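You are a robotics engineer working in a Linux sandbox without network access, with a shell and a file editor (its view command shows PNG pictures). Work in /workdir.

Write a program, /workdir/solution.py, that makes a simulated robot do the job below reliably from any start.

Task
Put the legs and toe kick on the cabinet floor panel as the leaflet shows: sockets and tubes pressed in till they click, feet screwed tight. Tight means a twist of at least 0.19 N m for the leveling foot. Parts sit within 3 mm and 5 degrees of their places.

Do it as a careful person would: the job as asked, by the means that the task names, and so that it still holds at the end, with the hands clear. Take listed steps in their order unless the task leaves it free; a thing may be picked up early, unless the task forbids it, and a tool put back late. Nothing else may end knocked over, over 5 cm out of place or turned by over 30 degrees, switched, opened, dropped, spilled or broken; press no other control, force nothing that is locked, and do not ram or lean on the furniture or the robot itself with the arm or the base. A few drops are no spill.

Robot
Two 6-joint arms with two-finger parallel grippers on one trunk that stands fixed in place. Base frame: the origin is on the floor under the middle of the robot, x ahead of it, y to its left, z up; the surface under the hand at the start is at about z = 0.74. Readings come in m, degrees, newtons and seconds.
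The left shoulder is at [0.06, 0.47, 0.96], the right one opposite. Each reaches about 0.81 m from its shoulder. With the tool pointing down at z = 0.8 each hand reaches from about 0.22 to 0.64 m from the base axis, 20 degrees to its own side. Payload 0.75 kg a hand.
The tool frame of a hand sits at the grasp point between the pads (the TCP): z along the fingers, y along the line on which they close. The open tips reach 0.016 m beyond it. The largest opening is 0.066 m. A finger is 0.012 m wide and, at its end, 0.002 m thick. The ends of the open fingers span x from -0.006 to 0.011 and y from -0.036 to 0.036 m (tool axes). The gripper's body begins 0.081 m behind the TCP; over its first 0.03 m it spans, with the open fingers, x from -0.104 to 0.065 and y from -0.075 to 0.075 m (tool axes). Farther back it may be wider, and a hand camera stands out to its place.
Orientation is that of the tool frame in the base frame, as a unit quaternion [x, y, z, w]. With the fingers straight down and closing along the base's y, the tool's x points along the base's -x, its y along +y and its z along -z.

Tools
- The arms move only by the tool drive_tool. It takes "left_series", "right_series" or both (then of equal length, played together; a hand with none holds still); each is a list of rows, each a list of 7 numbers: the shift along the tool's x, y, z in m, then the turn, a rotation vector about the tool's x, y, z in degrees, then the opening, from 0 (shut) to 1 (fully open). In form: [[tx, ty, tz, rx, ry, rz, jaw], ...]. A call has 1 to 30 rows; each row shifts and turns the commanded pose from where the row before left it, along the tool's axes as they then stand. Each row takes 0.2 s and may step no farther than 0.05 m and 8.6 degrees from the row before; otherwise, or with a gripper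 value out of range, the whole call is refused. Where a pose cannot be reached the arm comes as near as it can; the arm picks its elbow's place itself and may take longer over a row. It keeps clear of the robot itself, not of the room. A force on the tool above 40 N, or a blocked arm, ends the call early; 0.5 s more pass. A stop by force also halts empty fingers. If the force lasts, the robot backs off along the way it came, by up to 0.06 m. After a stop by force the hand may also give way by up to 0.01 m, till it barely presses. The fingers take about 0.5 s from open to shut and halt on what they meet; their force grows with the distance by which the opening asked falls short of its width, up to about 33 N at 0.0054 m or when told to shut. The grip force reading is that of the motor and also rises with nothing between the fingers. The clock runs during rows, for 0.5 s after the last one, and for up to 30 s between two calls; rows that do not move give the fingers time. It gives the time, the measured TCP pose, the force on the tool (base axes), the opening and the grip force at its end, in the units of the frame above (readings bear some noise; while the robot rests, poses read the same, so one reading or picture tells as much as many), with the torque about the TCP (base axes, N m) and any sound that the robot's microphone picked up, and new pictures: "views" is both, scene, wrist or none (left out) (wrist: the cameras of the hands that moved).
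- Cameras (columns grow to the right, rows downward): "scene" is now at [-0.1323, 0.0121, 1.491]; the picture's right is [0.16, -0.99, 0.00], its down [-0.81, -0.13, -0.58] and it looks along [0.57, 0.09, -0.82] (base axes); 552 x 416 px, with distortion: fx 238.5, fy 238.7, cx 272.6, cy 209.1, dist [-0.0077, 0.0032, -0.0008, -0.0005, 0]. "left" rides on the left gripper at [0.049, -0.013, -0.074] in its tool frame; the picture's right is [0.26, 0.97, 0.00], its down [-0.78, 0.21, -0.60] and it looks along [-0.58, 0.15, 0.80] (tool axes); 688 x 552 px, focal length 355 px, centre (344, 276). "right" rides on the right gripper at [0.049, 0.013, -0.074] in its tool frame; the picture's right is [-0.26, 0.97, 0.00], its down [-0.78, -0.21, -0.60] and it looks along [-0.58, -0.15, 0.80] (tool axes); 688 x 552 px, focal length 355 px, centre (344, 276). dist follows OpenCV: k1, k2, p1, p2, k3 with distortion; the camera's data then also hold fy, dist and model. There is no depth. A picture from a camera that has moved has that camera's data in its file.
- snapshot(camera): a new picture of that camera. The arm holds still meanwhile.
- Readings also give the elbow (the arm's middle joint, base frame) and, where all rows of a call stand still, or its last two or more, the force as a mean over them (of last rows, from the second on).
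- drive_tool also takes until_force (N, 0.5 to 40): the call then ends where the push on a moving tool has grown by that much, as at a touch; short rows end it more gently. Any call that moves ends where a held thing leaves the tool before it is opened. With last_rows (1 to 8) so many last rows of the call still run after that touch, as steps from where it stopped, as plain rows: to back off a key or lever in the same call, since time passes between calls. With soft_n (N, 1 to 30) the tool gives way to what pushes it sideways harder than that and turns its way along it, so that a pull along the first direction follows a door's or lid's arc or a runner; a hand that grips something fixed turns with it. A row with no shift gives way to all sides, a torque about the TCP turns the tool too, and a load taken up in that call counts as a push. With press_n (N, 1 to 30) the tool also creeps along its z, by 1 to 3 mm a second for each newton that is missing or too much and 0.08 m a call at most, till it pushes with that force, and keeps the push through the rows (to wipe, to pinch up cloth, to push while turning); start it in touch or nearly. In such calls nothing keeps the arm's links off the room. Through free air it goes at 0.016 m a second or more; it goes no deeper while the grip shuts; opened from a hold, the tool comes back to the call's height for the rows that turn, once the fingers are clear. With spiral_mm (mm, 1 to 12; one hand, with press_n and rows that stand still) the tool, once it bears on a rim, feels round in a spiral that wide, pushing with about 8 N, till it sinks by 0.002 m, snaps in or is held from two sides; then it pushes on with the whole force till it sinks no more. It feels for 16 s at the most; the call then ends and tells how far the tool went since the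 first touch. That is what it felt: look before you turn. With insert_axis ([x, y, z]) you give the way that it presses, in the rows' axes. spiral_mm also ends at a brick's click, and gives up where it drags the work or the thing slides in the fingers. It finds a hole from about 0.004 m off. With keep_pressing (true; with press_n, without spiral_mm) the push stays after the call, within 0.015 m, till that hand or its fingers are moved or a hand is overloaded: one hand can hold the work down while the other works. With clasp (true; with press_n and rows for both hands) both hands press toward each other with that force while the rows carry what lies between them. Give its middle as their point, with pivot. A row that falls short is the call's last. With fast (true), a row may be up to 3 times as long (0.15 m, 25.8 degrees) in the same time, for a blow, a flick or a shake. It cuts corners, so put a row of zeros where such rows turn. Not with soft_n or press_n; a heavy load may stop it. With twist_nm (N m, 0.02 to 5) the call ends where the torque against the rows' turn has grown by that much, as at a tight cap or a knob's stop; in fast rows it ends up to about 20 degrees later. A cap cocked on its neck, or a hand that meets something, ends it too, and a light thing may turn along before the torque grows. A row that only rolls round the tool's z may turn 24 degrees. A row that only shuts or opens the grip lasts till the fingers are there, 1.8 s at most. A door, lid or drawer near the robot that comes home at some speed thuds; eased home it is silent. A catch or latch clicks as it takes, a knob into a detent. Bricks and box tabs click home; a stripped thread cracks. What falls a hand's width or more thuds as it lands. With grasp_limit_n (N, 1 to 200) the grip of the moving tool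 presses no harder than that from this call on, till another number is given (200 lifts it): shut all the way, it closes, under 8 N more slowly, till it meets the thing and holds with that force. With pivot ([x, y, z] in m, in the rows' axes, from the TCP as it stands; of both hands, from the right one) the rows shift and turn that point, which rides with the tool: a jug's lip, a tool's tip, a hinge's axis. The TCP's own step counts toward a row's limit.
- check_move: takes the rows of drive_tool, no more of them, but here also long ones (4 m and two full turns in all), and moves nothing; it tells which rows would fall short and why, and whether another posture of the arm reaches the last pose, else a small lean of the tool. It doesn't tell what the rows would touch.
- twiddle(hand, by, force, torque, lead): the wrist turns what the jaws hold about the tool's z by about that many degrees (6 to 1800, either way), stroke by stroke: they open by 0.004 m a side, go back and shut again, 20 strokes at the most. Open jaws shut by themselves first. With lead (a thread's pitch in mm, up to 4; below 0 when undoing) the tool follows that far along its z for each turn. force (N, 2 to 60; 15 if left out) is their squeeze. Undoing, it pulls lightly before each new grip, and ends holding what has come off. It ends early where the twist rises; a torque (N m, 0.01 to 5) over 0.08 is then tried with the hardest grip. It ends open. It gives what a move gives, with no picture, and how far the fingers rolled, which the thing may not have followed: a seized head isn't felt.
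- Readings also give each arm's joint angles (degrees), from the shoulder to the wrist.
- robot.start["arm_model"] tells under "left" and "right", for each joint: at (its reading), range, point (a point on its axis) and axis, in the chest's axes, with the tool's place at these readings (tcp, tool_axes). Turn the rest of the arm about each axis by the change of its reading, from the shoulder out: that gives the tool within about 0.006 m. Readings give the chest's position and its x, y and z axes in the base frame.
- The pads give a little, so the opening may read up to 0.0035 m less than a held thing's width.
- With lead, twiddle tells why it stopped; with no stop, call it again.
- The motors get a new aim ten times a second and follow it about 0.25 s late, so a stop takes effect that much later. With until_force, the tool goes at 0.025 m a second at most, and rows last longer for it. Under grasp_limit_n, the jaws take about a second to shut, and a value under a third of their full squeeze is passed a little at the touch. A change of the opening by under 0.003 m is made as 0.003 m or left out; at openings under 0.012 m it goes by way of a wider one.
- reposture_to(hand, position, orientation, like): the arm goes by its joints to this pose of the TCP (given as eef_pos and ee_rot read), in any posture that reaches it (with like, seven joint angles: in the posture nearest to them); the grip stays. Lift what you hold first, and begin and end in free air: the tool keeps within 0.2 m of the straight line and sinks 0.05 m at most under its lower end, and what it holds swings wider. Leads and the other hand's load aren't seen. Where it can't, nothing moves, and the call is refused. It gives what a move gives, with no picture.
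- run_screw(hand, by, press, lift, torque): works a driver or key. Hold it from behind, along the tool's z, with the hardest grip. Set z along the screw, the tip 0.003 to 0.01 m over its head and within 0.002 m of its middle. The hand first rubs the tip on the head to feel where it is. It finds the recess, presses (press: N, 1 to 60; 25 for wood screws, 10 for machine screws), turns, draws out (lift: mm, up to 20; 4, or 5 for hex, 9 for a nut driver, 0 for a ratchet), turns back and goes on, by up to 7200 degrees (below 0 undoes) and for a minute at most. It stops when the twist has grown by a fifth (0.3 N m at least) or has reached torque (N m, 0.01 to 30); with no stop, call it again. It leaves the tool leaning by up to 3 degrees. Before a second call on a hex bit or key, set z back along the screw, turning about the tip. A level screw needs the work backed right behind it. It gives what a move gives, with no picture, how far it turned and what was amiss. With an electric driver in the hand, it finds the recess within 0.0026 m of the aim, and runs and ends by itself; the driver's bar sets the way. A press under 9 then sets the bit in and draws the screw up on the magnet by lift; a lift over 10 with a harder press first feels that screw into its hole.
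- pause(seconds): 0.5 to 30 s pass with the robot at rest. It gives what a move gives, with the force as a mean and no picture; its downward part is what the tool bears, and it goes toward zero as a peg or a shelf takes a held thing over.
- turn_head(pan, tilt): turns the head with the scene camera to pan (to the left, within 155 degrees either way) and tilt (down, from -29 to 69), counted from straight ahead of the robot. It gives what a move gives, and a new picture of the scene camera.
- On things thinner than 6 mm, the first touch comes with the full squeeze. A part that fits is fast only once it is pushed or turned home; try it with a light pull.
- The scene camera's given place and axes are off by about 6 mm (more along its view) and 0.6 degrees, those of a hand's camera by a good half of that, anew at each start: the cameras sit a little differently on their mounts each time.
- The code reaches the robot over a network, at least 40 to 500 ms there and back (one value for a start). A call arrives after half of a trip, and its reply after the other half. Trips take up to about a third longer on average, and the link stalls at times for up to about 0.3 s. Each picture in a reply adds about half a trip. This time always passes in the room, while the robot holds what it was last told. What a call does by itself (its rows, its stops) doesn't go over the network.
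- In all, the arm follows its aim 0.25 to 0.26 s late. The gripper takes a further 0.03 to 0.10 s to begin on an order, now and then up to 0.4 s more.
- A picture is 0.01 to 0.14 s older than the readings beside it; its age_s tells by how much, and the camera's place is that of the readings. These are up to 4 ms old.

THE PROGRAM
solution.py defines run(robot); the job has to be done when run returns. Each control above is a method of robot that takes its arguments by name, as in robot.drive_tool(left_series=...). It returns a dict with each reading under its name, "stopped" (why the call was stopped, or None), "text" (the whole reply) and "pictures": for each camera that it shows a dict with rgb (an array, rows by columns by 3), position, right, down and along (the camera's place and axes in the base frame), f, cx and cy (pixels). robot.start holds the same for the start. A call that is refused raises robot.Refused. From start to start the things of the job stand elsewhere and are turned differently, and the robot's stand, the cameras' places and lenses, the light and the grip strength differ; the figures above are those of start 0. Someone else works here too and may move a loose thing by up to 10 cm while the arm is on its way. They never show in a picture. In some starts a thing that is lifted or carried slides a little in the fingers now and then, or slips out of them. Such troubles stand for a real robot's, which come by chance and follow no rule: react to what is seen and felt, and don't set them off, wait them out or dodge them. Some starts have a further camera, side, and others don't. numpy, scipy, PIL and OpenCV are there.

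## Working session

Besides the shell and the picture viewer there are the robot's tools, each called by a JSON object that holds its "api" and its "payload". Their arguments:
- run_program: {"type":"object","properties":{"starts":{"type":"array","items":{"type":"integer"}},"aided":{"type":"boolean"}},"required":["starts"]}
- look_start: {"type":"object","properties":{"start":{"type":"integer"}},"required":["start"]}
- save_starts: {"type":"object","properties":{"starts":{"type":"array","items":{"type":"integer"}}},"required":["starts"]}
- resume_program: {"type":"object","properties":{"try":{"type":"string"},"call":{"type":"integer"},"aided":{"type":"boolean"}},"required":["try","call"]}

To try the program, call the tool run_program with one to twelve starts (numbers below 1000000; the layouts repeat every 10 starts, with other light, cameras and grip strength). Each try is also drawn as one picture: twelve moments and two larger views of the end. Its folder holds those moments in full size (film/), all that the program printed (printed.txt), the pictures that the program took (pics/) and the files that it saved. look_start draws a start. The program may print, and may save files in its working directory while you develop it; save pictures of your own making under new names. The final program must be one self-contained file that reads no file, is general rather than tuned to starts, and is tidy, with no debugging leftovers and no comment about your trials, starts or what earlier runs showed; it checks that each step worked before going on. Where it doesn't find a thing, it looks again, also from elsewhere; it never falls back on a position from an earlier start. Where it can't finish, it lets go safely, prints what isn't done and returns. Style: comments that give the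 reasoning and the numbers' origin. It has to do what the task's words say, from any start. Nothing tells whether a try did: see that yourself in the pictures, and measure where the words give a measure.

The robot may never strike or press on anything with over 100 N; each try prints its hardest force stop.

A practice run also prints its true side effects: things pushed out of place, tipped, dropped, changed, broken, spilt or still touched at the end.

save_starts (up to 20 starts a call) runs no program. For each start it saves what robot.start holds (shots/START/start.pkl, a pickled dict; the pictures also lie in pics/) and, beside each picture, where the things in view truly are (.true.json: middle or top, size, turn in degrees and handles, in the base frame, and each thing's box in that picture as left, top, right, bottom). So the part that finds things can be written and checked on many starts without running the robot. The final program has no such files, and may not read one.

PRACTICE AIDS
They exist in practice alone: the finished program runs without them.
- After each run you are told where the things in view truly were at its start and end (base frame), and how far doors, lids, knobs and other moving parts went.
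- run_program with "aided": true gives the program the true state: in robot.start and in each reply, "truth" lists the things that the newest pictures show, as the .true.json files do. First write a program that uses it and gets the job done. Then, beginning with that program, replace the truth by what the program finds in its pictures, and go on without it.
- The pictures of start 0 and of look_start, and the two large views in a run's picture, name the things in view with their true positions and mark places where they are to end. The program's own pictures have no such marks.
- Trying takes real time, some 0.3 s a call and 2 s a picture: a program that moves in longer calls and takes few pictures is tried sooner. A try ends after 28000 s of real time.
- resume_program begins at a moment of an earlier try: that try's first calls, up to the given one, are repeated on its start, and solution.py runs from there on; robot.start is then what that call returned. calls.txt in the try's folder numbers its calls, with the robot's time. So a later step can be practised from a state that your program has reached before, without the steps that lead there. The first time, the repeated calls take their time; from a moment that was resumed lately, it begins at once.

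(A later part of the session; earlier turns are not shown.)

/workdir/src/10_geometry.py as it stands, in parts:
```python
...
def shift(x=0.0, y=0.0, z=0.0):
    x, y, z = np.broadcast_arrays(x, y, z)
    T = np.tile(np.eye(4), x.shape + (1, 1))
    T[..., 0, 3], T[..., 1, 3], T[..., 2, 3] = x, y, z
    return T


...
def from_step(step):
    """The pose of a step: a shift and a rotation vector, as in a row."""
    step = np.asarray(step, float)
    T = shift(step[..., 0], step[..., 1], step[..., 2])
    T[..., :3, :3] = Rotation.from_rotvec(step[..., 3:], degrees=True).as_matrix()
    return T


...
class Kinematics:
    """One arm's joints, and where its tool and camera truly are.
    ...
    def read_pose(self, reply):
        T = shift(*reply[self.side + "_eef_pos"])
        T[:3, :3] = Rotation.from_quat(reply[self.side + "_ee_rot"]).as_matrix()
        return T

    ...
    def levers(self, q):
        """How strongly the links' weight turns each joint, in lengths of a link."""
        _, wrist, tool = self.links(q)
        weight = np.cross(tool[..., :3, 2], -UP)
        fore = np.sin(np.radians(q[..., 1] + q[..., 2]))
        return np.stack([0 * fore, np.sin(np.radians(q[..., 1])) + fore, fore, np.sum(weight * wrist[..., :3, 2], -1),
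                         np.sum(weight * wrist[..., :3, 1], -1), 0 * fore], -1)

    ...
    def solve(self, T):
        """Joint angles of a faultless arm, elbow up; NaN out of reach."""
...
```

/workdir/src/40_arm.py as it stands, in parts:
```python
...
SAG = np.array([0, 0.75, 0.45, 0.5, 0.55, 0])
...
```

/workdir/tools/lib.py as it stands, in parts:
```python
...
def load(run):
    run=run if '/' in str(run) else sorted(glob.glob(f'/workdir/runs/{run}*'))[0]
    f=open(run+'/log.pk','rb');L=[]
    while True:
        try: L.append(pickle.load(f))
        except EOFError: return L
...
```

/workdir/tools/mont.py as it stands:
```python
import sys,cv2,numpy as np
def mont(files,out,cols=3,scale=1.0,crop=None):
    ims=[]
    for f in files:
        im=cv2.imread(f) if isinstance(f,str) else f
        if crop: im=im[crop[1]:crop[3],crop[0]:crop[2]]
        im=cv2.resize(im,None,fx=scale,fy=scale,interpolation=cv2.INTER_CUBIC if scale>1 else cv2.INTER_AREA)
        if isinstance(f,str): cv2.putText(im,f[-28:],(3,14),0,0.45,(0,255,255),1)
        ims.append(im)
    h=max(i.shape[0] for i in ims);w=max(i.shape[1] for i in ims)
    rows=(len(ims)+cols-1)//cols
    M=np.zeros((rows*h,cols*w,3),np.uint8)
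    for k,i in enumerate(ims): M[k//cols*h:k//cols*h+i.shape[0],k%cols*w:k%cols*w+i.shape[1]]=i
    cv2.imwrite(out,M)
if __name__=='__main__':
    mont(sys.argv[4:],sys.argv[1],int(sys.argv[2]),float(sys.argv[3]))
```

```bash
cd /workdir && cat > tools/jr.py <<'E'
exec(open('tools/lib.py').read())
L=load(sys.argv[1]);side=sys.argv[2];show=set(eval(sys.argv[3]))
K=Kinematics(side,L[0][2]);aim=K.read_pose(L[0][2]);c0=q0=np.zeros(6)
for n,(name,k,r) in enumerate(L):
    if name=='reposture_to' and k['hand']==side: aim=shift(*k['position']);aim[:3,:3]=Rotation.from_quat(k['orientation']).as_matrix()
    if name!='drive_tool' or side+'_series' not in k: continue
    for row in k[side+'_series']: aim=aim@from_step(row[:6])
    H=K.read_pose(r)
    if r['stopped'] or 'press_n' in k: aim=H
    c=K.solve(aim);q=K.solve(H)
    if r.get('N',n) in show: print(n,len(k[side+'_series']),'dc',(c-c0).round(2),'dq',(q-q0).round(2),'c-q+sag',(c-q+SAG*K.levers(q)).round(2))
    c0,q0=c,q
E
python3 tools/jr.py 008 left "[34,36,37,38,41,43,44,45,57,59,60,61,64,66,67,68,77,79,80,81,84,86,87,88,98,100,101,102,105,107,108,109]"
```

```text
34 12 dc [ 35.78  60.85 -46.45  17.57  10.86 -34.72] dq [ 36.86  61.24 -45.97  15.59  10.42 -31.83] c-q+sag [ 0.06  0.69 -0.65  0.19  0.11 -0.42]
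36 9 dc [ 0.68  6.99 -0.19  1.25 -7.02 -1.29] dq [ 0.38  7.31 -0.47  1.74 -6.64 -1.76] c-q+sag [ 0.36  0.4  -0.39 -0.29 -0.27  0.04]
37 3 dc [ 0.43  1.57 -0.12 -0.02 -1.6   0.69] dq [ 0.64  1.19  0.08 -0.36 -1.73  0.75] c-q+sag [ 0.15  0.78 -0.6   0.06 -0.14 -0.02]
38 3 dc [-0.54  0.28  0.01  0.34 -0.25 -1.09] dq [-0.06  0.23 -0.16  0.14 -0.15 -0.44] c-q+sag [-0.34  0.83 -0.43  0.26 -0.23 -0.67]
41 14 dc [-42.31  22.75 -46.44 -11.02  21.98  49.64] dq [-42.36  21.11 -45.45 -10.75  21.65  49.14] c-q+sag [-0.09  1.09 -1.21  0.11  0.13  0.21]
43 4 dc [-0.19  2.33 -1.38  1.12 -0.48 -1.14] dq [-0.04  2.42 -1.32  1.39 -0.61 -1.13] c-q+sag [-0.24  1.02 -1.27 -0.18  0.26  0.19]
44 3 dc [-0.18  0.36  1.08 -0.58 -0.64  0.89] dq [-0.17  0.76  0.02 -0.49 -0.3   0.77] c-q+sag [-0.25  0.62 -0.21 -0.27 -0.09  0.32]
45 3 dc [ 0.01 -1.32  0.57  0.02 -0.92 -0.93] dq [-0.    0.07 -0.13 -0.31 -0.51 -0.22] c-q+sag [-0.24 -0.77  0.5   0.07 -0.49 -0.39]
57 13 dc [ 40.63 -32.65  60.82   1.16 -14.87   5.56] dq [ 40.93 -32.69  60.13  -0.54 -14.57   6.7 ] c-q+sag [-0.04  0.18  0.38  1.24  0.55 -0.93]
59 9 dc [-0.78  9.1   1.74  1.44 -8.21 -3.03] dq [-0.69  7.94  1.99  0.82 -8.28 -2.27] c-q+sag [-0.12  1.35  0.06  1.86  0.6  -1.7 ]
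60 3 dc [ 0.72  2.04 -0.85 -0.17 -2.18  0.29] dq [ 0.49  2.31 -0.43 -0.19 -1.76  0.19] c-q+sag [ 0.11  1.08 -0.38  1.89  0.19 -1.6 ]
61 3 dc [-0.56 -1.31  0.98  0.21 -0.24 -0.27] dq [-0.14 -0.29  0.57  0.09 -0.97  0.13] c-q+sag [-0.31  0.06  0.04  2.01  0.92 -2.  ]
64 6 dc [-13.63  16.95 -33.82   0.18  17.35 -21.9 ] dq [-13.42  15.72 -33.46   0.93  17.33 -22.37] c-q+sag [-0.28  1.83 -0.99  0.99  0.82 -0.85]
66 4 dc [ 0.57  3.01 -1.19  0.03  0.08  1.47] dq [ 0.29  2.99 -1.15  0.05  0.05  1.19] c-q+sag [ 0.01  1.87 -1.04  0.97  0.83 -0.57]
67 3 dc [-0.45  0.66  0.87  0.02 -0.96 -0.84] dq [-0.15  0.97 -0.06  0.14 -0.42 -0.91] c-q+sag [-0.29  1.56 -0.12  0.85  0.28 -0.5 ]
68 3 dc [ 0.44  0.33  0.24 -0.39 -0.8   1.16] dq [ 0.1   0.28  0.01 -0.65 -0.52  1.06] c-q+sag [ 0.04  1.61  0.12  1.11 -0.   -0.4 ]
77 12 dc [ 48.97 -10.7   20.91   1.    -8.03  18.36] dq [ 49.63 -11.23  21.41   0.41  -8.45  19.5 ] c-q+sag [-1.04  0.08 -1.58  0.93  1.15  0.13]
79 8 dc [-1.13  7.65  1.36  0.59 -7.37 -0.65] dq [-1.19  6.58  1.6   0.3  -7.8  -0.51] c-q+sag [-0.97  1.16 -1.86  1.21  1.58 -0.01]
80 3 dc [ 0.52  1.75 -0.67  0.27 -1.77  0.92] dq [ 0.04  1.56 -0.11  0.46 -1.32  0.75] c-q+sag [-0.49  1.36 -2.44  1.02  1.12  0.16]
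81 3 dc [ 0.11  0.17  0.06 -0.02  0.07 -0.96] dq [ 0.31 -0.   -0.06 -0.23 -0.01 -0.09] c-q+sag [-0.69  1.53 -2.33  1.24  1.19 -0.71]
84 22 dc [-88.31  13.48 -27.16  -0.21  15.28 -12.68] dq [-88.76  13.51 -30.32   0.86  16.92 -13.85] c-q+sag [-0.32  0.58  0.95 -0.24  0.14  1.13]
86 4 dc [-0.32  1.11  1.6   0.01 -1.77  1.81] dq [-0.03  1.62  0.53 -0.07 -0.86  1.28] c-q+sag [-0.62  0.07  2.02 -0.16 -0.77  1.66]
87 3 dc [-0.27  0.13  0.6   0.01 -1.74  0.03] dq [-0.21  0.1   0.73  0.19 -2.06  0.15] c-q+sag [-0.67  0.09  1.88 -0.35 -0.44  1.54]
88 3 dc [-0.09  0.28  0.2  -0.29 -0.25  0.02] dq [-0.09  0.3   0.39 -0.15 -0.24  0.03] c-q+sag [-0.67  0.07  1.69 -0.49 -0.47  1.53]
98 15 dc [ 60.18 -32.66  54.21  -0.06 -19.12  21.  ] dq [ 59.63 -31.78  52.52  -1.93 -18.95  22.05] c-q+sag [ 0.53 -1.01  0.5   1.7   0.78 -0.83]
100 7 dc [  0.05  10.61   2.21   1.38 -10.81  -3.  ] dq [  0.55   9.15   2.14   0.37 -10.22  -1.19] c-q+sag [ 0.03  0.45  0.49  2.7   0.18 -2.64]
101 4 dc [-0.81  3.12  0.18 -0.1  -3.46  0.08] dq [-0.71  3.17  0.29 -0.75 -3.53  0.24] c-q+sag [-0.07  0.4   0.37  3.35  0.25 -2.8 ]
102 3 dc [ 0.56 -1.14 -0.91  0.15  0.27 -0.02] dq [ 0.14 -0.23 -0.25  0.54 -0.15 -0.34] c-q+sag [ 0.35 -0.51 -0.29  2.97  0.68 -2.47]
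105 6 dc [-27.06   8.15 -17.15   1.37   9.35 -33.02] dq [-26.75   6.52 -16.47   2.51   8.95 -33.46] c-q+sag [-0.06  1.54 -1.1   1.39  0.88 -1.27]
107 4 dc [ 0.79  3.09 -0.04  0.27 -2.39  0.98] dq [ 0.38  3.04 -0.53  0.23 -1.96  0.11] c-q+sag [ 0.36  1.61 -0.61  1.44  0.44 -0.4 ]
108 3 dc [ 0.09  0.96  1.46 -0.09 -1.5   0.3 ] dq [ 0.23  1.67  0.35  0.02 -1.4   0.91] c-q+sag [ 0.22  0.9   0.49  1.32  0.33 -1.01]
109 3 dc [-0.47 -1.24  0.4  -0.09 -0.66 -0.66] dq [-0.03 -0.14  0.19 -0.06 -0.3  -0.33] c-q+sag [-0.22 -0.2   0.7   1.3  -0.02 -1.34]
```

```bash
cd /workdir; ls; ls src dev tools runs; wc -l src/*.py dev/*.py
```

```text
__pycache__
dev
pics
runs
shots
solution.py
src
start0
tools
v
dev:
base0.py
ex1.py
ex2.py
ex3.py
ex4.py
ex_common.py
kin0.py
truth.py
wrap.py

runs:
002_start0
003_start1
003_start5
003_start7
004_start1
005_start4
006_start4
007_start4
008_start4

src:
10_geometry.py
20_shapes.py
25_parts.py
30_vision.py
40_arm.py
50_world.py
70_plan.py
80_job.py

tools:
aim.py
calib1.py
calib2.py
calib3.py
calib4.py
calib5.py
ex.sh
fric.py
jr.py
lay.py
lib.py
mont.py
p1.py
play.py
stiff.py
t1.py
t2.py
t3.py
t4.py
t5.py
t6.py
t7.py
t8.py
t9.py
  197 src/10_geometry.py
  126 src/20_shapes.py
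   26 src/25_parts.py
  200 src/30_vision.py
  178 src/40_arm.py
   98 src/50_world.py
  143 src/70_plan.py
  144 src/80_job.py
   41 dev/base0.py
   37 dev/ex1.py
   23 dev/ex2.py
   11 dev/ex3.py
   19 dev/ex4.py
   22 dev/ex_common.py
   32 dev/kin0.py
   19 dev/truth.py
   73 dev/wrap.py
 1389 total
```

```bash
cd /workdir; cat src/10_geometry.py src/20_shapes.py src/25_parts.py
```

```text
from dataclasses import dataclass, replace
from functools import lru_cache

import cv2
import numpy as np
from scipy import ndimage
from scipy.optimize import least_squares
from scipy.spatial.transform import Rotation

MM = 0.001
UP = np.array([0.0, 0.0, 1.0])
TABLE_Z = 0.74


# ---------------------------------------------------------------------------
# Poses: 4 x 4 matrices, or stacks of them. Lengths in m, angles in degrees.
# ---------------------------------------------------------------------------

def shift(x=0.0, y=0.0, z=0.0):
    x, y, z = np.broadcast_arrays(x, y, z)
    T = np.tile(np.eye(4), x.shape + (1, 1))
    T[..., 0, 3], T[..., 1, 3], T[..., 2, 3] = x, y, z
    return T


def turn(axis, degrees):
    a = np.radians(degrees)
    i, j = {"x": (1, 2), "y": (2, 0), "z": (0, 1)}[axis]
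    T = np.tile(np.eye(4), np.shape(a) + (1, 1))
    T[..., i, i] = T[..., j, j] = np.cos(a)
    T[..., j, i], T[..., i, j] = np.sin(a), -np.sin(a)
    return T


def from_step(step):
    """The pose of a step: a shift and a rotation vector, as in a row."""
    step = np.asarray(step, float)
    T = shift(step[..., 0], step[..., 1], step[..., 2])
    T[..., :3, :3] = Rotation.from_rotvec(step[..., 3:], degrees=True).as_matrix()
    return T


def to_step(T):
    return np.concatenate([T[..., :3, 3], Rotation.from_matrix(T[..., :3, :3]).as_rotvec(degrees=True)], -1)


def inv(T):
    return np.linalg.inv(T)


def apply(T, points):
    return points @ np.swapaxes(T[..., :3, :3], -1, -2) + T[..., None, :3, 3]


def norm(v):
    return np.linalg.norm(v, axis=-1)


def unit(v):
    return v / np.maximum(norm(v), 1e-12)[..., None]


def angle(a, b):
    return np.degrees(np.arccos(np.clip(np.sum(unit(a) * unit(b), -1), -1, 1)))


def heading(v):
    return np.degrees(np.arctan2(v[..., 1], v[..., 0]))


def wrap(degrees, period=360):
    return (degrees + period / 2) % period - period / 2


def at(T):
    """A frame with the origin of T and the base's axes."""
    return shift(T[..., 0, 3], T[..., 1, 3], T[..., 2, 3])


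def grid(*axes):
    return np.stack(np.meshgrid(*axes, indexing="ij"), -1).reshape(-1, len(axes))


def span(half, step):
    n = int(round(half / step))
    return np.arange(-n, n + 1) * step


# ---------------------------------------------------------------------------
# The arms
# ---------------------------------------------------------------------------

# Link lengths, as robot.start["arm_model"] gives them.
UPPER_ARM = (0.06, 0.0, 0.30)
FOREARM = 0.30
HAND = 0.1997
DOWN = turn("y", 180)


class Kinematics:
    """One arm's joints, and where its tool and camera truly are.

    The readings are off by the joints' zero errors, the links' sag, the base's
    seat and the camera's mount. `errors` holds these 21 numbers; they are
    fitted to pictures of the panel at each start."""

    # Their usual sizes: zeros (degrees), sag of joints 2 to 5 (degrees at full
    # lever), base shift (m) and tilt, camera shift (m) and turn.
    SPREAD = np.array([0.7, 0.5, 0.5, 3, 3, 3, 0.2, 0.2, 0.2, 0.2, 0.005, 0.005, 0.001, 0.3, 0.3,
                       0.003, 0.003, 0.004, 0.25, 0.25, 0.25])

    def __init__(self, side, start):
        self.side = side
        model = start["arm_model"][side]
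        self.shoulder = np.add(start["chest position"], model["point"][1])
        # The left arm counts its three roll joints the other way round.
        sign = 1 if side == "right" else -1
        self.signs = np.array([sign, 1, 1, sign, 1, sign])
        self.limits = np.delete(np.array(model["range"]), 2, 0)
        self.errors = np.zeros(21)
        self.mount = inv(self.read_pose(start)) @ camera_pose(start["pictures"][side])

    def read_joints(self, reply):
        return np.delete(reply[self.side + "_joint angles"], 2) * self.signs

    def read_pose(self, reply):
        T = shift(*reply[self.side + "_eef_pos"])
        T[:3, :3] = Rotation.from_quat(reply[self.side + "_ee_rot"]).as_matrix()
        return T

    def links(self, q):
        """The frames of elbow, wrist and tool of a faultless arm."""
        upper = shift(*self.shoulder) @ turn("z", q[..., 0]) @ turn("y", q[..., 1])
        elbow = upper @ shift(*UPPER_ARM) @ turn("y", q[..., 2])
        wrist = elbow @ shift(z=FOREARM) @ turn("z", q[..., 3])
        return elbow, wrist, wrist @ turn("y", q[..., 4]) @ turn("z", q[..., 5]) @ shift(z=HAND)

    def levers(self, q):
        """How strongly the links' weight turns each joint, in lengths of a link."""
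        _, wrist, tool = self.links(q)
        weight = np.cross(tool[..., :3, 2], -UP)
        fore = np.sin(np.radians(q[..., 1] + q[..., 2]))
        return np.stack([0 * fore, np.sin(np.radians(q[..., 1])) + fore, fore, np.sum(weight * wrist[..., :3, 2], -1),
                         np.sum(weight * wrist[..., :3, 1], -1), 0 * fore], -1)

    def jacobian(self, q):
        """Shift (m) and turn (radians) of the tool for a radian of each joint."""
        moved, here = self.links(q + 0.01 * np.eye(6))[2], self.links(q)[2]
        shifts, turns = (moved - here)[:, :3, 3], np.radians(to_step(moved @ inv(here))[:, 3:])
        return np.hstack([shifts, turns]).T / np.radians(0.01)

    def _joint_errors(self, q):
        return self.errors[:6] + self.levers(q) * [0, *self.errors[6:10], 0]

    def _seat(self):
        return shift(*self.shoulder) @ from_step([*self.errors[10:15], 0]) @ shift(*-self.shoulder)

    def tool(self, q):
        """The true pose of the tool at these readings of the joints."""
        return self._seat() @ self.links(q + self._joint_errors(q))[2]

    def tool_at(self, reply):
        """The joints are read to 0.1 degrees; the TCP's reading is finer."""
        q = self.read_joints(reply)
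        return shift(*(self.read_pose(reply) - self.links(q)[2])[:3, 3]) @ self.tool(q)

    def camera(self):
        return from_step(self.errors[15:]) @ self.mount

    def solve(self, T):
        """Joint angles of a faultless arm, elbow up; NaN out of reach."""
        w = T[..., :3, 3] - HAND * T[..., :3, 2] - self.shoulder
        upper, crook = np.hypot(UPPER_ARM[0], UPPER_ARM[2]), np.arctan2(UPPER_ARM[0], UPPER_ARM[2])
        c = (norm(w) ** 2 - upper ** 2 - FOREARM ** 2) / (2 * upper * FOREARM)
        bend = np.arccos(np.where(np.abs(c) < 1, c, np.nan))
        lean = np.arctan2(norm(w[..., :2]), w[..., 2]) - np.arctan2(FOREARM * np.sin(bend), upper + FOREARM * c)
        q1, q2, q3 = heading(w), np.degrees(lean - crook), np.degrees(bend + crook)
        M = turn("y", -q2 - q3) @ turn("z", -q1) @ T
        return np.stack([q1, q2, q3, heading(M[..., :2, 2]), angle(M[..., :3, 2], UP),
                         180 - heading(M[..., 2, :2]) % 360], -1)

    def joints(self, T):
        """The readings of the joints at which the tool truly has the pose T."""
        q = self.solve(inv(self._seat()) @ T)
        return q - self._joint_errors(q - self.errors[:6])

    def slack(self, q):
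        """Degrees left to the nearest limit, stretched elbow or straight wrist."""
        low, high = self.limits.T.copy()
        low[2:5], high[3] = (22, -125, 12), 125
        return np.nan_to_num(np.minimum(q - low, high - q).min(-1), nan=-90)


def camera_pose(picture):
    T = shift(*picture["position"])
    T[:3, :3] = Rotation.from_matrix(np.stack([picture[k] for k in ("right", "down", "along")], 1)).as_matrix()
    return T


# ---------------------------------------------------------------------------
# Shapes: every thing is a few blocks and rings along its own z
# ---------------------------------------------------------------------------

# Colours of faces that look up, in middling light.
WOOD, WHITE, BLUE = (200, 165, 118), (222, 218, 215), (72, 110, 180)
BLACK, HOLE, SLATE = (62, 60, 61), (80, 70, 60), (95, 90, 96)
ORANGE, GREY, RUBBER = (235, 120, 45), (170, 168, 172), (70, 68, 68)


class Block:
    def __init__(self, x, y, z, colour, sides=None):
        """Extents in mm. `sides` are the colours of the x and y faces."""
        self.low, self.high = np.array([x, y, z], float).T * MM
        self.colours = np.array([*(sides or (colour, colour)), colour], float)

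    def hit(self, eye, rays):
        """Where rays enter: distance (inf for a miss), normal and colour."""
        rays = np.where(np.abs(rays) < 1e-9, 1e-9, rays)
        a, b = (self.low - eye) / rays, (self.high - eye) / rays
        near, far = np.minimum(a, b), np.maximum(a, b).min(1)
        face, t = near.argmax(1), near.max(1)
        return np.where((t < far) & (t > 0), t, np.inf), -np.eye(3)[face] * np.sign(rays), self.colours[face]

    def edges(self, eye, step):
        """Points on the edges, and the edges' directions there."""
        for axis in range(3):
            n = int((self.high - self.low)[axis] / step)
            values = [[low, high] for low, high in zip(self.low, self.high)]
            values[axis] = np.linspace(self.low[axis], self.high[axis], n + 2)[1:-1]
            points = grid(*values)
            yield points, np.tile(np.eye(3)[axis], (len(points), 1))

    def distance(self, points):
        return outside(np.maximum(self.low - points, points - self.high))


class Ring:
    def __init__(self, diameter, z, colour, bore=0.0, centre=(0, 0)):
        """Sizes in mm; with no bore it is a cylinder."""
        self.radius, self.bore = diameter * MM / 2, bore * MM / 2
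        self.centre = np.array([*centre, 0.0]) * MM
        self.low = self.centre + [-self.radius, -self.radius, z[0] * MM]
        self.high = self.centre + [self.radius, self.radius, z[1] * MM]
        self.colour = np.array(colour, float)

    def hit(self, eye, rays):
        eye = eye - self.centre
        a, b = np.sum(rays[:, :2] ** 2, 1) + 1e-12, rays[:, :2] @ eye[:2]

        def crossings(radius):
            d = b * b - a * (eye[:2] @ eye[:2] - radius ** 2)
            half = np.where(d > 0, np.sqrt(np.abs(d)), -np.inf)
            return (-b - half) / a, (-b + half) / a

        rise = np.where(np.abs(rays[:, 2]) < 1e-9, 1e-9, rays[:, 2])
        ends = np.sort([(self.low[2] - eye[2]) / rise, (self.high[2] - eye[2]) / rise], 0)
        enter, leave = crossings(self.radius)
        t, wall = np.maximum(enter, ends[0]), (enter > ends[0]) * 1.0
        if self.bore:
            into, out = crossings(self.bore)
            hollow = (into < t) & (t < out)
            t, wall = np.where(hollow, out, t), np.where(hollow, -1.0, wall)
        met = (t < np.minimum(leave, ends[1])) & (t > 0)
        normal = unit((eye + np.where(met, t, 0)[:, None] * rays) * [1, 1, 0]) * wall[:, None]
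        normal[:, 2] = (wall == 0) * -np.sign(rise)
        return np.where(met, t, np.inf), normal, np.tile(self.colour, (len(t), 1))

    def edges(self, eye, step):
        for radius in filter(None, (self.radius, self.bore)):
            a = np.linspace(0, 2 * np.pi, max(8, int(2 * np.pi * radius / step)), endpoint=False)
            out = np.stack([np.cos(a), np.sin(a), 0 * a], 1)
            for z in (self.low[2], self.high[2]):
                yield self.centre + radius * out + z * UP, np.cross(UP, out)
        eye = eye - self.centre
        if norm(eye[:2]) > self.radius:
            z = np.linspace(self.low[2], self.high[2], int((self.high - self.low)[2] / step) + 2)[1:-1]
            for side in (-1, 1):
                a = np.arctan2(eye[1], eye[0]) + side * np.arccos(self.radius / norm(eye[:2]))
                foot = self.centre + self.radius * np.array([np.cos(a), np.sin(a), 0])
                yield foot + z[:, None] * UP, np.tile(UP, (len(z), 1))

    def distance(self, points):
        r, z = norm(points[..., :2] - self.centre[:2]), points[..., 2]
        return outside(np.stack([r - self.radius, np.maximum(self.low[2] - z, z - self.high[2])], -1))


def outside(excess):
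    """Signed distance to a shape, from the excess over its bounds along each axis."""
    return norm(np.maximum(excess, 0)) + np.minimum(excess.max(-1), 0)


@dataclass(eq=False)
class Kind:
    name: str
    solids: list
    symmetry: int = 360     # degrees about z after which it looks the same; 0 if round
    width: float = 0.0      # between the pads (m)
    holds: tuple = ()       # where the pads meet it: height and the fingertips' lead (mm), and a cost
    rests: tuple = (0,)     # its lean about y (degrees) in each pose in which it can lie

    def __post_init__(self):
        low, high = np.min([s.low for s in self.solids], 0), np.max([s.high for s in self.solids], 0)
        self.middle, self.radius = (low + high) / 2, norm(high - low) / 2
        self.bulk = [s for s in self.solids if s.high[2] - s.low[2] > MM]      # without the prints
        self.outline = np.concatenate([points for s in self.bulk for points, _ in s.edges(np.array([1.0, 0, 0]), 0.012)])

    def rest(self, rotation):
        """Turned so, with its middle over the origin and its lowest point at z = 0."""
        x, y, _ = apply(rotation, self.middle[None])[0]
        return shift(-x, -y, -apply(rotation, self.outline)[:, 2].min()) @ rotation


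@dataclass(eq=False)
class Thing:
    kind: Kind
    pose: np.ndarray

    @property
    def middle(self):
        return apply(self.pose, self.kind.middle[None])[0]

    def moved(self, T):
        return replace(self, pose=T @ self.pose)


# The kit, measured in pictures (mm). Each part's frame has z along the leg.
LEGS = [(-66, -135), (-66, 135), (82, -135), (82, 135)]     # the front pair first
PEGS = grid([-19, 19], [-19, 19])
EDGING = (150, 125, 90)
PANEL = Kind("panel", [Block((-130, 130), (-190, 190), (-18, 0), WHITE, sides=(EDGING, EDGING)),
                       Block((-85, -61), (-50, 50), (0, 0.02), BLUE)]
             + [Ring(9.5, (0, 0.02), HOLE, centre=peg + leg) for leg in LEGS for peg in PEGS])
SOCKET = Kind("socket", [Block((-27.7, 27.7), (-27.7, 27.7), (10, 15), BLACK), Ring(41.6, (15, 38.8), BLACK, bore=32.7)]
              + [Ring(9, (0, 10), BLACK, centre=peg) for peg in PEGS],
              symmetry=90, width=0.042, holds=[(28, 10, 0)])
TUBE = Kind("tube", [Ring(31.6, (0, 60), BLACK), Ring(31.6, (60, 85), BLACK, bore=25)],
            symmetry=0, width=0.032, holds=[(62, 12, 0), (42, 12, 0.5), (23, 12, 1), (42, 4, 4)], rests=(0, 90))
CLIP = Kind("clip", [Ring(43.4, (0, 15.5), ORANGE, bore=33.2), Block((-33.3, -20), (-7.6, 7.6), (0, 7.5), ORANGE),
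                     Block((-37, -33.3), (-7.8, 7.8), (0, 33.7), ORANGE)],
            width=0.044, holds=[(9, 6, 0)])
FOOT = Kind("foot", [Ring(51, (20, 34), GREY), Ring(23.5, (0, 20), (120, 120, 122)),
                     Ring(43.3, (34, 34.02), RUBBER, bore=37.5)],
            symmetry=0, width=0.052, holds=[(27, 11, 0)])
BOARD = Kind("board", [Block((-8, 8), (-190, 190), (0, 98), WOOD, sides=(SLATE, WOOD))] + [
    block for y in (-135, 135) for block in (Block((14.8, 17.2), (y - 12.9, y + 12.9), (39, 62), ORANGE),
                                             Block((8, 14.8), (y - 12.9, y - 9.6), (39, 62), ORANGE),
                                             Block((8, 14.8), (y + 9.6, y + 12.9), (39, 62), ORANGE))],
    width=0.016)
PANEL_Z = TABLE_Z + 0.018
```

```bash
cd /workdir; cat src/30_vision.py
```

```text
# ---------------------------------------------------------------------------
# Seeing: shapes are fitted to the edges in a picture
# ---------------------------------------------------------------------------

GAMMA = 2.2


class View:
    """A picture with the pose of its camera. `hidden` marks the fingers."""

    def __init__(self, picture, pose, hidden=None):
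        # Lenses blur the light, not the coded values: edges lie true in the former.
        self.light = cv2.GaussianBlur((picture["rgb"].astype(np.float32) / 255) ** GAMMA, (0, 0), 0.6)
        self.rgb = 255 * self.light ** (1 / GAMMA)
        self.pose = pose
        self.focal = np.array([picture["f"], picture.get("fy", picture["f"])])
        self.centre = np.array([picture["cx"], picture["cy"]]) - 0.5
        self.lens = picture.get("dist")
        self.hidden = np.zeros(self.rgb.shape[:2], bool) if hidden is None else hidden

    @property
    def eye(self):
        return self.pose[:3, 3]

    def project(self, points):
        """Pixels of points; those behind or far beside the camera land outside."""
        local = (points - self.eye) @ self.pose[:3, :3]
        xy = local[..., :2] / np.maximum(local[..., 2:], 1e-4)
        if self.lens is not None:
            k1, k2, p1, p2, k3 = self.lens
            x, y = np.clip(xy[..., 0], -2, 2), np.clip(xy[..., 1], -2, 2)
            r = x * x + y * y
            xy = xy * (1 + r * (k1 + r * (k2 + r * k3)))[..., None] + np.stack(
                [2 * p1 * x * y + p2 * (r + 2 * x * x), p1 * (r + 2 * y * y) + 2 * p2 * x * y], -1)
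        return xy * self.focal + self.centre

    def shows(self, pixels, border=4):
        height, width = self.hidden.shape
        inside = np.all((pixels > border) & (pixels < [width - 1 - border, height - 1 - border]), -1)
        return inside & ~lookup(self.hidden, pixels)


def lookup(image, pixels):
    u = np.clip(pixels[..., 0] + 0.5, 0, image.shape[1] - 1).astype(int)
    v = np.clip(pixels[..., 1] + 0.5, 0, image.shape[0] - 1).astype(int)
    return image[v, u]


def cast(eye, rays, things):
    """What unit rays meet first: distance, colour and index of the thing (-1: the table)."""
    depth = np.full(len(rays), np.inf)
    colour, owner = np.tile(np.array(WOOD, float), (len(rays), 1)), np.full(len(rays), -1)
    for index, thing in enumerate(things):
        near = np.nonzero(norm(np.cross(rays, thing.middle - eye)) < thing.kind.radius)[0]
        if not len(near):
            continue
        R = thing.pose[:3, :3]
        local_eye, local_rays = (eye - thing.pose[:3, 3]) @ R, rays[near] @ R
        for solid in thing.kind.solids:
            t, normal, paint = solid.hit(local_eye, local_rays)
            first = t < depth[near]
            # The light comes from above: walls are about 0.6 times as bright as tops.
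            shade = 0.6 + 0.4 * np.maximum(normal[first] @ R[2], -0.3)
            depth[near[first]], colour[near[first]], owner[near[first]] = t[first], paint[first] * shade[:, None], index
    return depth, colour, owner


@dataclass
class Edges:
    """Points on the edges that a view should show."""
    points: np.ndarray
    normals: np.ndarray     # across the edge, in the picture
    change: np.ndarray      # of the colour along the normal


def expected_edges(view, things, others=(), spacing=3.0):
    """The visible edges of `things`, about `spacing` pixels apart."""
    pieces = []
    for thing in things:
        eye = apply(inv(thing.pose), view.eye[None])[0]
        step = spacing * norm(thing.middle - view.eye) / view.focal[0]
        pieces += [(apply(thing.pose, points), along @ thing.pose[:3, :3].T)
                   for solid in thing.kind.solids for points, along in solid.edges(eye, step)]
    points, along = map(np.concatenate, zip(*pieces))
    keep = view.shows(view.project(points))
    points, along = points[keep], along[keep]
    rays, reach = unit(points - view.eye), norm(points - view.eye)
    across = unit(np.cross(rays, along)) * 0.8 / view.focal[0]
    depth, colour, _ = cast(view.eye, unit(np.concatenate([rays, rays + across, rays - across])), [*things, *others])
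    depth, colour = depth.reshape(3, -1), colour.reshape(3, -1, 3)
    pixels = view.project(points)
    tangents = unit(view.project(points + 1e-4 * along) - pixels)
    normals = tangents[:, ::-1] * [1, -1]
    normals *= np.sign(np.sum(normals * (view.project(points + across * reach[:, None]) - pixels), 1))[:, None]
    change = colour[1] - colour[2]
    keep = (depth[0] > reach - 0.0004) & (norm(change) > 20) & (norm(np.cross(rays, along)) > 0.25)
    # A block's hidden and seen edges may coincide in the picture: keep one of them.
    keep[keep] &= np.isin(np.arange(keep.sum()), np.unique(np.round(pixels[keep]), axis=0, return_index=True)[1])
    return Edges(points[keep], normals[keep], change[keep])


def find_edges(view, edges, scale):
    """For each point, how far along its normal the picture has such an edge (NaN: none)."""
    if not len(edges.points):
        return np.zeros(0)
    offsets = span(2 * scale + 2, 0.5)
    pixels = view.project(edges.points)[:, None] + offsets[:, None] * edges.normals[:, None]
    sideways = edges.normals[:, None, ::-1] * [1, -1]
    light = sum(cv2.remap(view.light, (pixels + k * sideways).astype(np.float32), None, cv2.INTER_LINEAR,
                          borderMode=cv2.BORDER_REPLICATE) for k in (-1.2, 0, 1.2)) / 3

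    def rise(profile):
        """Over 2 pixels, as a share of the expected change."""
        level = np.einsum("nsc,nc->ns", profile, edges.change) / norm(edges.change)[:, None] ** 2
        return level[:, 4:] - level[:, :-4]

    steep, strength, offsets = rise(light), rise(255 * light ** (1 / GAMMA))[:, 1:-1], offsets[3:-3]
    left, mid, right = steep[:, :-2], steep[:, 1:-1], steep[:, 2:]
    peak = (mid > left) & (mid >= right) & (strength > 0.1) & ~lookup(view.hidden, pixels[:, 3:-3])
    merit = peak * np.minimum(strength, 0.6) * np.exp(-0.5 * (offsets / scale) ** 2)
    best = np.arange(len(merit)), merit.argmax(1)
    fine = 0.25 * (left[best] - right[best]) / np.minimum(left[best] - 2 * mid[best] + right[best], -1e-12)
    return np.where(merit[best] > 0, offsets[best[1]] + fine, np.nan)


@dataclass
class Fit:
    move: np.ndarray        # takes the things to where they are seen
    found: int              # edge points that the pictures confirm
    sought: int
    spread: np.ndarray      # standard errors, along and about the frame's axes

    @property
    def share(self):
        return self.found / max(self.sought, 1)

    @property
    def merit(self):
        return self.found - 0.7 * (self.sought - self.found)


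def fit(views, things, others, frame, sigma, scales=(4, 2, 1.2), start=np.eye(4)):
    """Move `things` as one body so that their edges meet those in the views.

    `sigma` tells how far they may be off along and about the axes of `frame`;
    `scales` are the search widths of the rounds, in pixels."""
    sigma = np.asarray(sigma, float)
    step = to_step(inv(frame) @ start @ frame)
    for scale in scales:
        here = frame @ from_step(step)
        moved = [thing.moved(here @ inv(frame)) for thing in things]
        slopes, gaps = [], []
        for view in views:
            edges = expected_edges(view, moved, others)
            pixels = view.project(edges.points)
            pull = np.stack([np.sum((view.project(edges.points + 1e-5 * axis) - pixels) * edges.normals, 1)
                             for axis in frame[:3, :3].T], 1) / 1e-5
            lever = (edges.points - here[:3, 3]) @ frame[:3, :3]
            slopes.append(np.hstack([pull, np.radians(np.cross(lever, pull))]))
            gaps.append(find_edges(view, edges, scale))
        gap = np.concatenate(gaps)
        seen = ~np.isnan(gap)
        J, gap = np.concatenate(slopes)[seen] * sigma, gap[seen]
        change = np.zeros(6)
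        for width in np.array([2, 1, 0.6, 0.4, 0.4]) * scale:
            # Neighbouring points err together, so each counts as good to a pixel only.
            weight = (1 + ((gap - J @ change) / width) ** 2) ** -2 / max(1, scale / 2) ** 2
            information = J.T @ (J * weight[:, None]) + np.eye(6)
            change = np.linalg.solve(information, J.T @ (gap * weight) - step / sigma)
        step = step + change * sigma
    return Fit(frame @ from_step(step) @ inv(frame), int(np.sum(np.abs(gap - J @ change) < 0.8)), len(seen),
               np.sqrt(np.diag(inv(information))) * sigma)


def best_moves(view, things, others, moves, blur, count):
    """Those of many small moves that lay the things' edges best on the picture's."""
    edges = expected_edges(view, things, others, spacing=6.0)
    if not len(edges.points):
        return moves[:1]
    smooth = cv2.GaussianBlur(view.rgb, (0, 0), blur)
    pixels = view.project(apply(moves, edges.points))
    step = blur * edges.normals
    rise = np.sum((lookup(smooth, pixels + step) - lookup(smooth, pixels - step)) * unit(edges.change), -1)
    merit = np.sum(np.clip(rise / norm(edges.change), -0.4, 0.4) * view.shows(pixels), 1)
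    chosen = []
    for index in np.argsort(-merit)[:300]:
        if all(norm(pixels[index] - pixels[other]).mean() > 2 * blur for other in chosen):
            chosen.append(index)
        if len(chosen) == count:
            break
    return moves[chosen]


def search(views, things, others, frame, sigma, steps, blur=3.0, count=3):
    """Like fit, from the best of many steps of `frame` in the first view."""
    moves = best_moves(views[0], things, others, frame @ from_step(steps) @ inv(frame), blur, count)
    return max((fit(views, things, others, frame, sigma, (2 * blur, blur, 2, 1.2), move) for move in moves),
               key=lambda result: result.merit)
```

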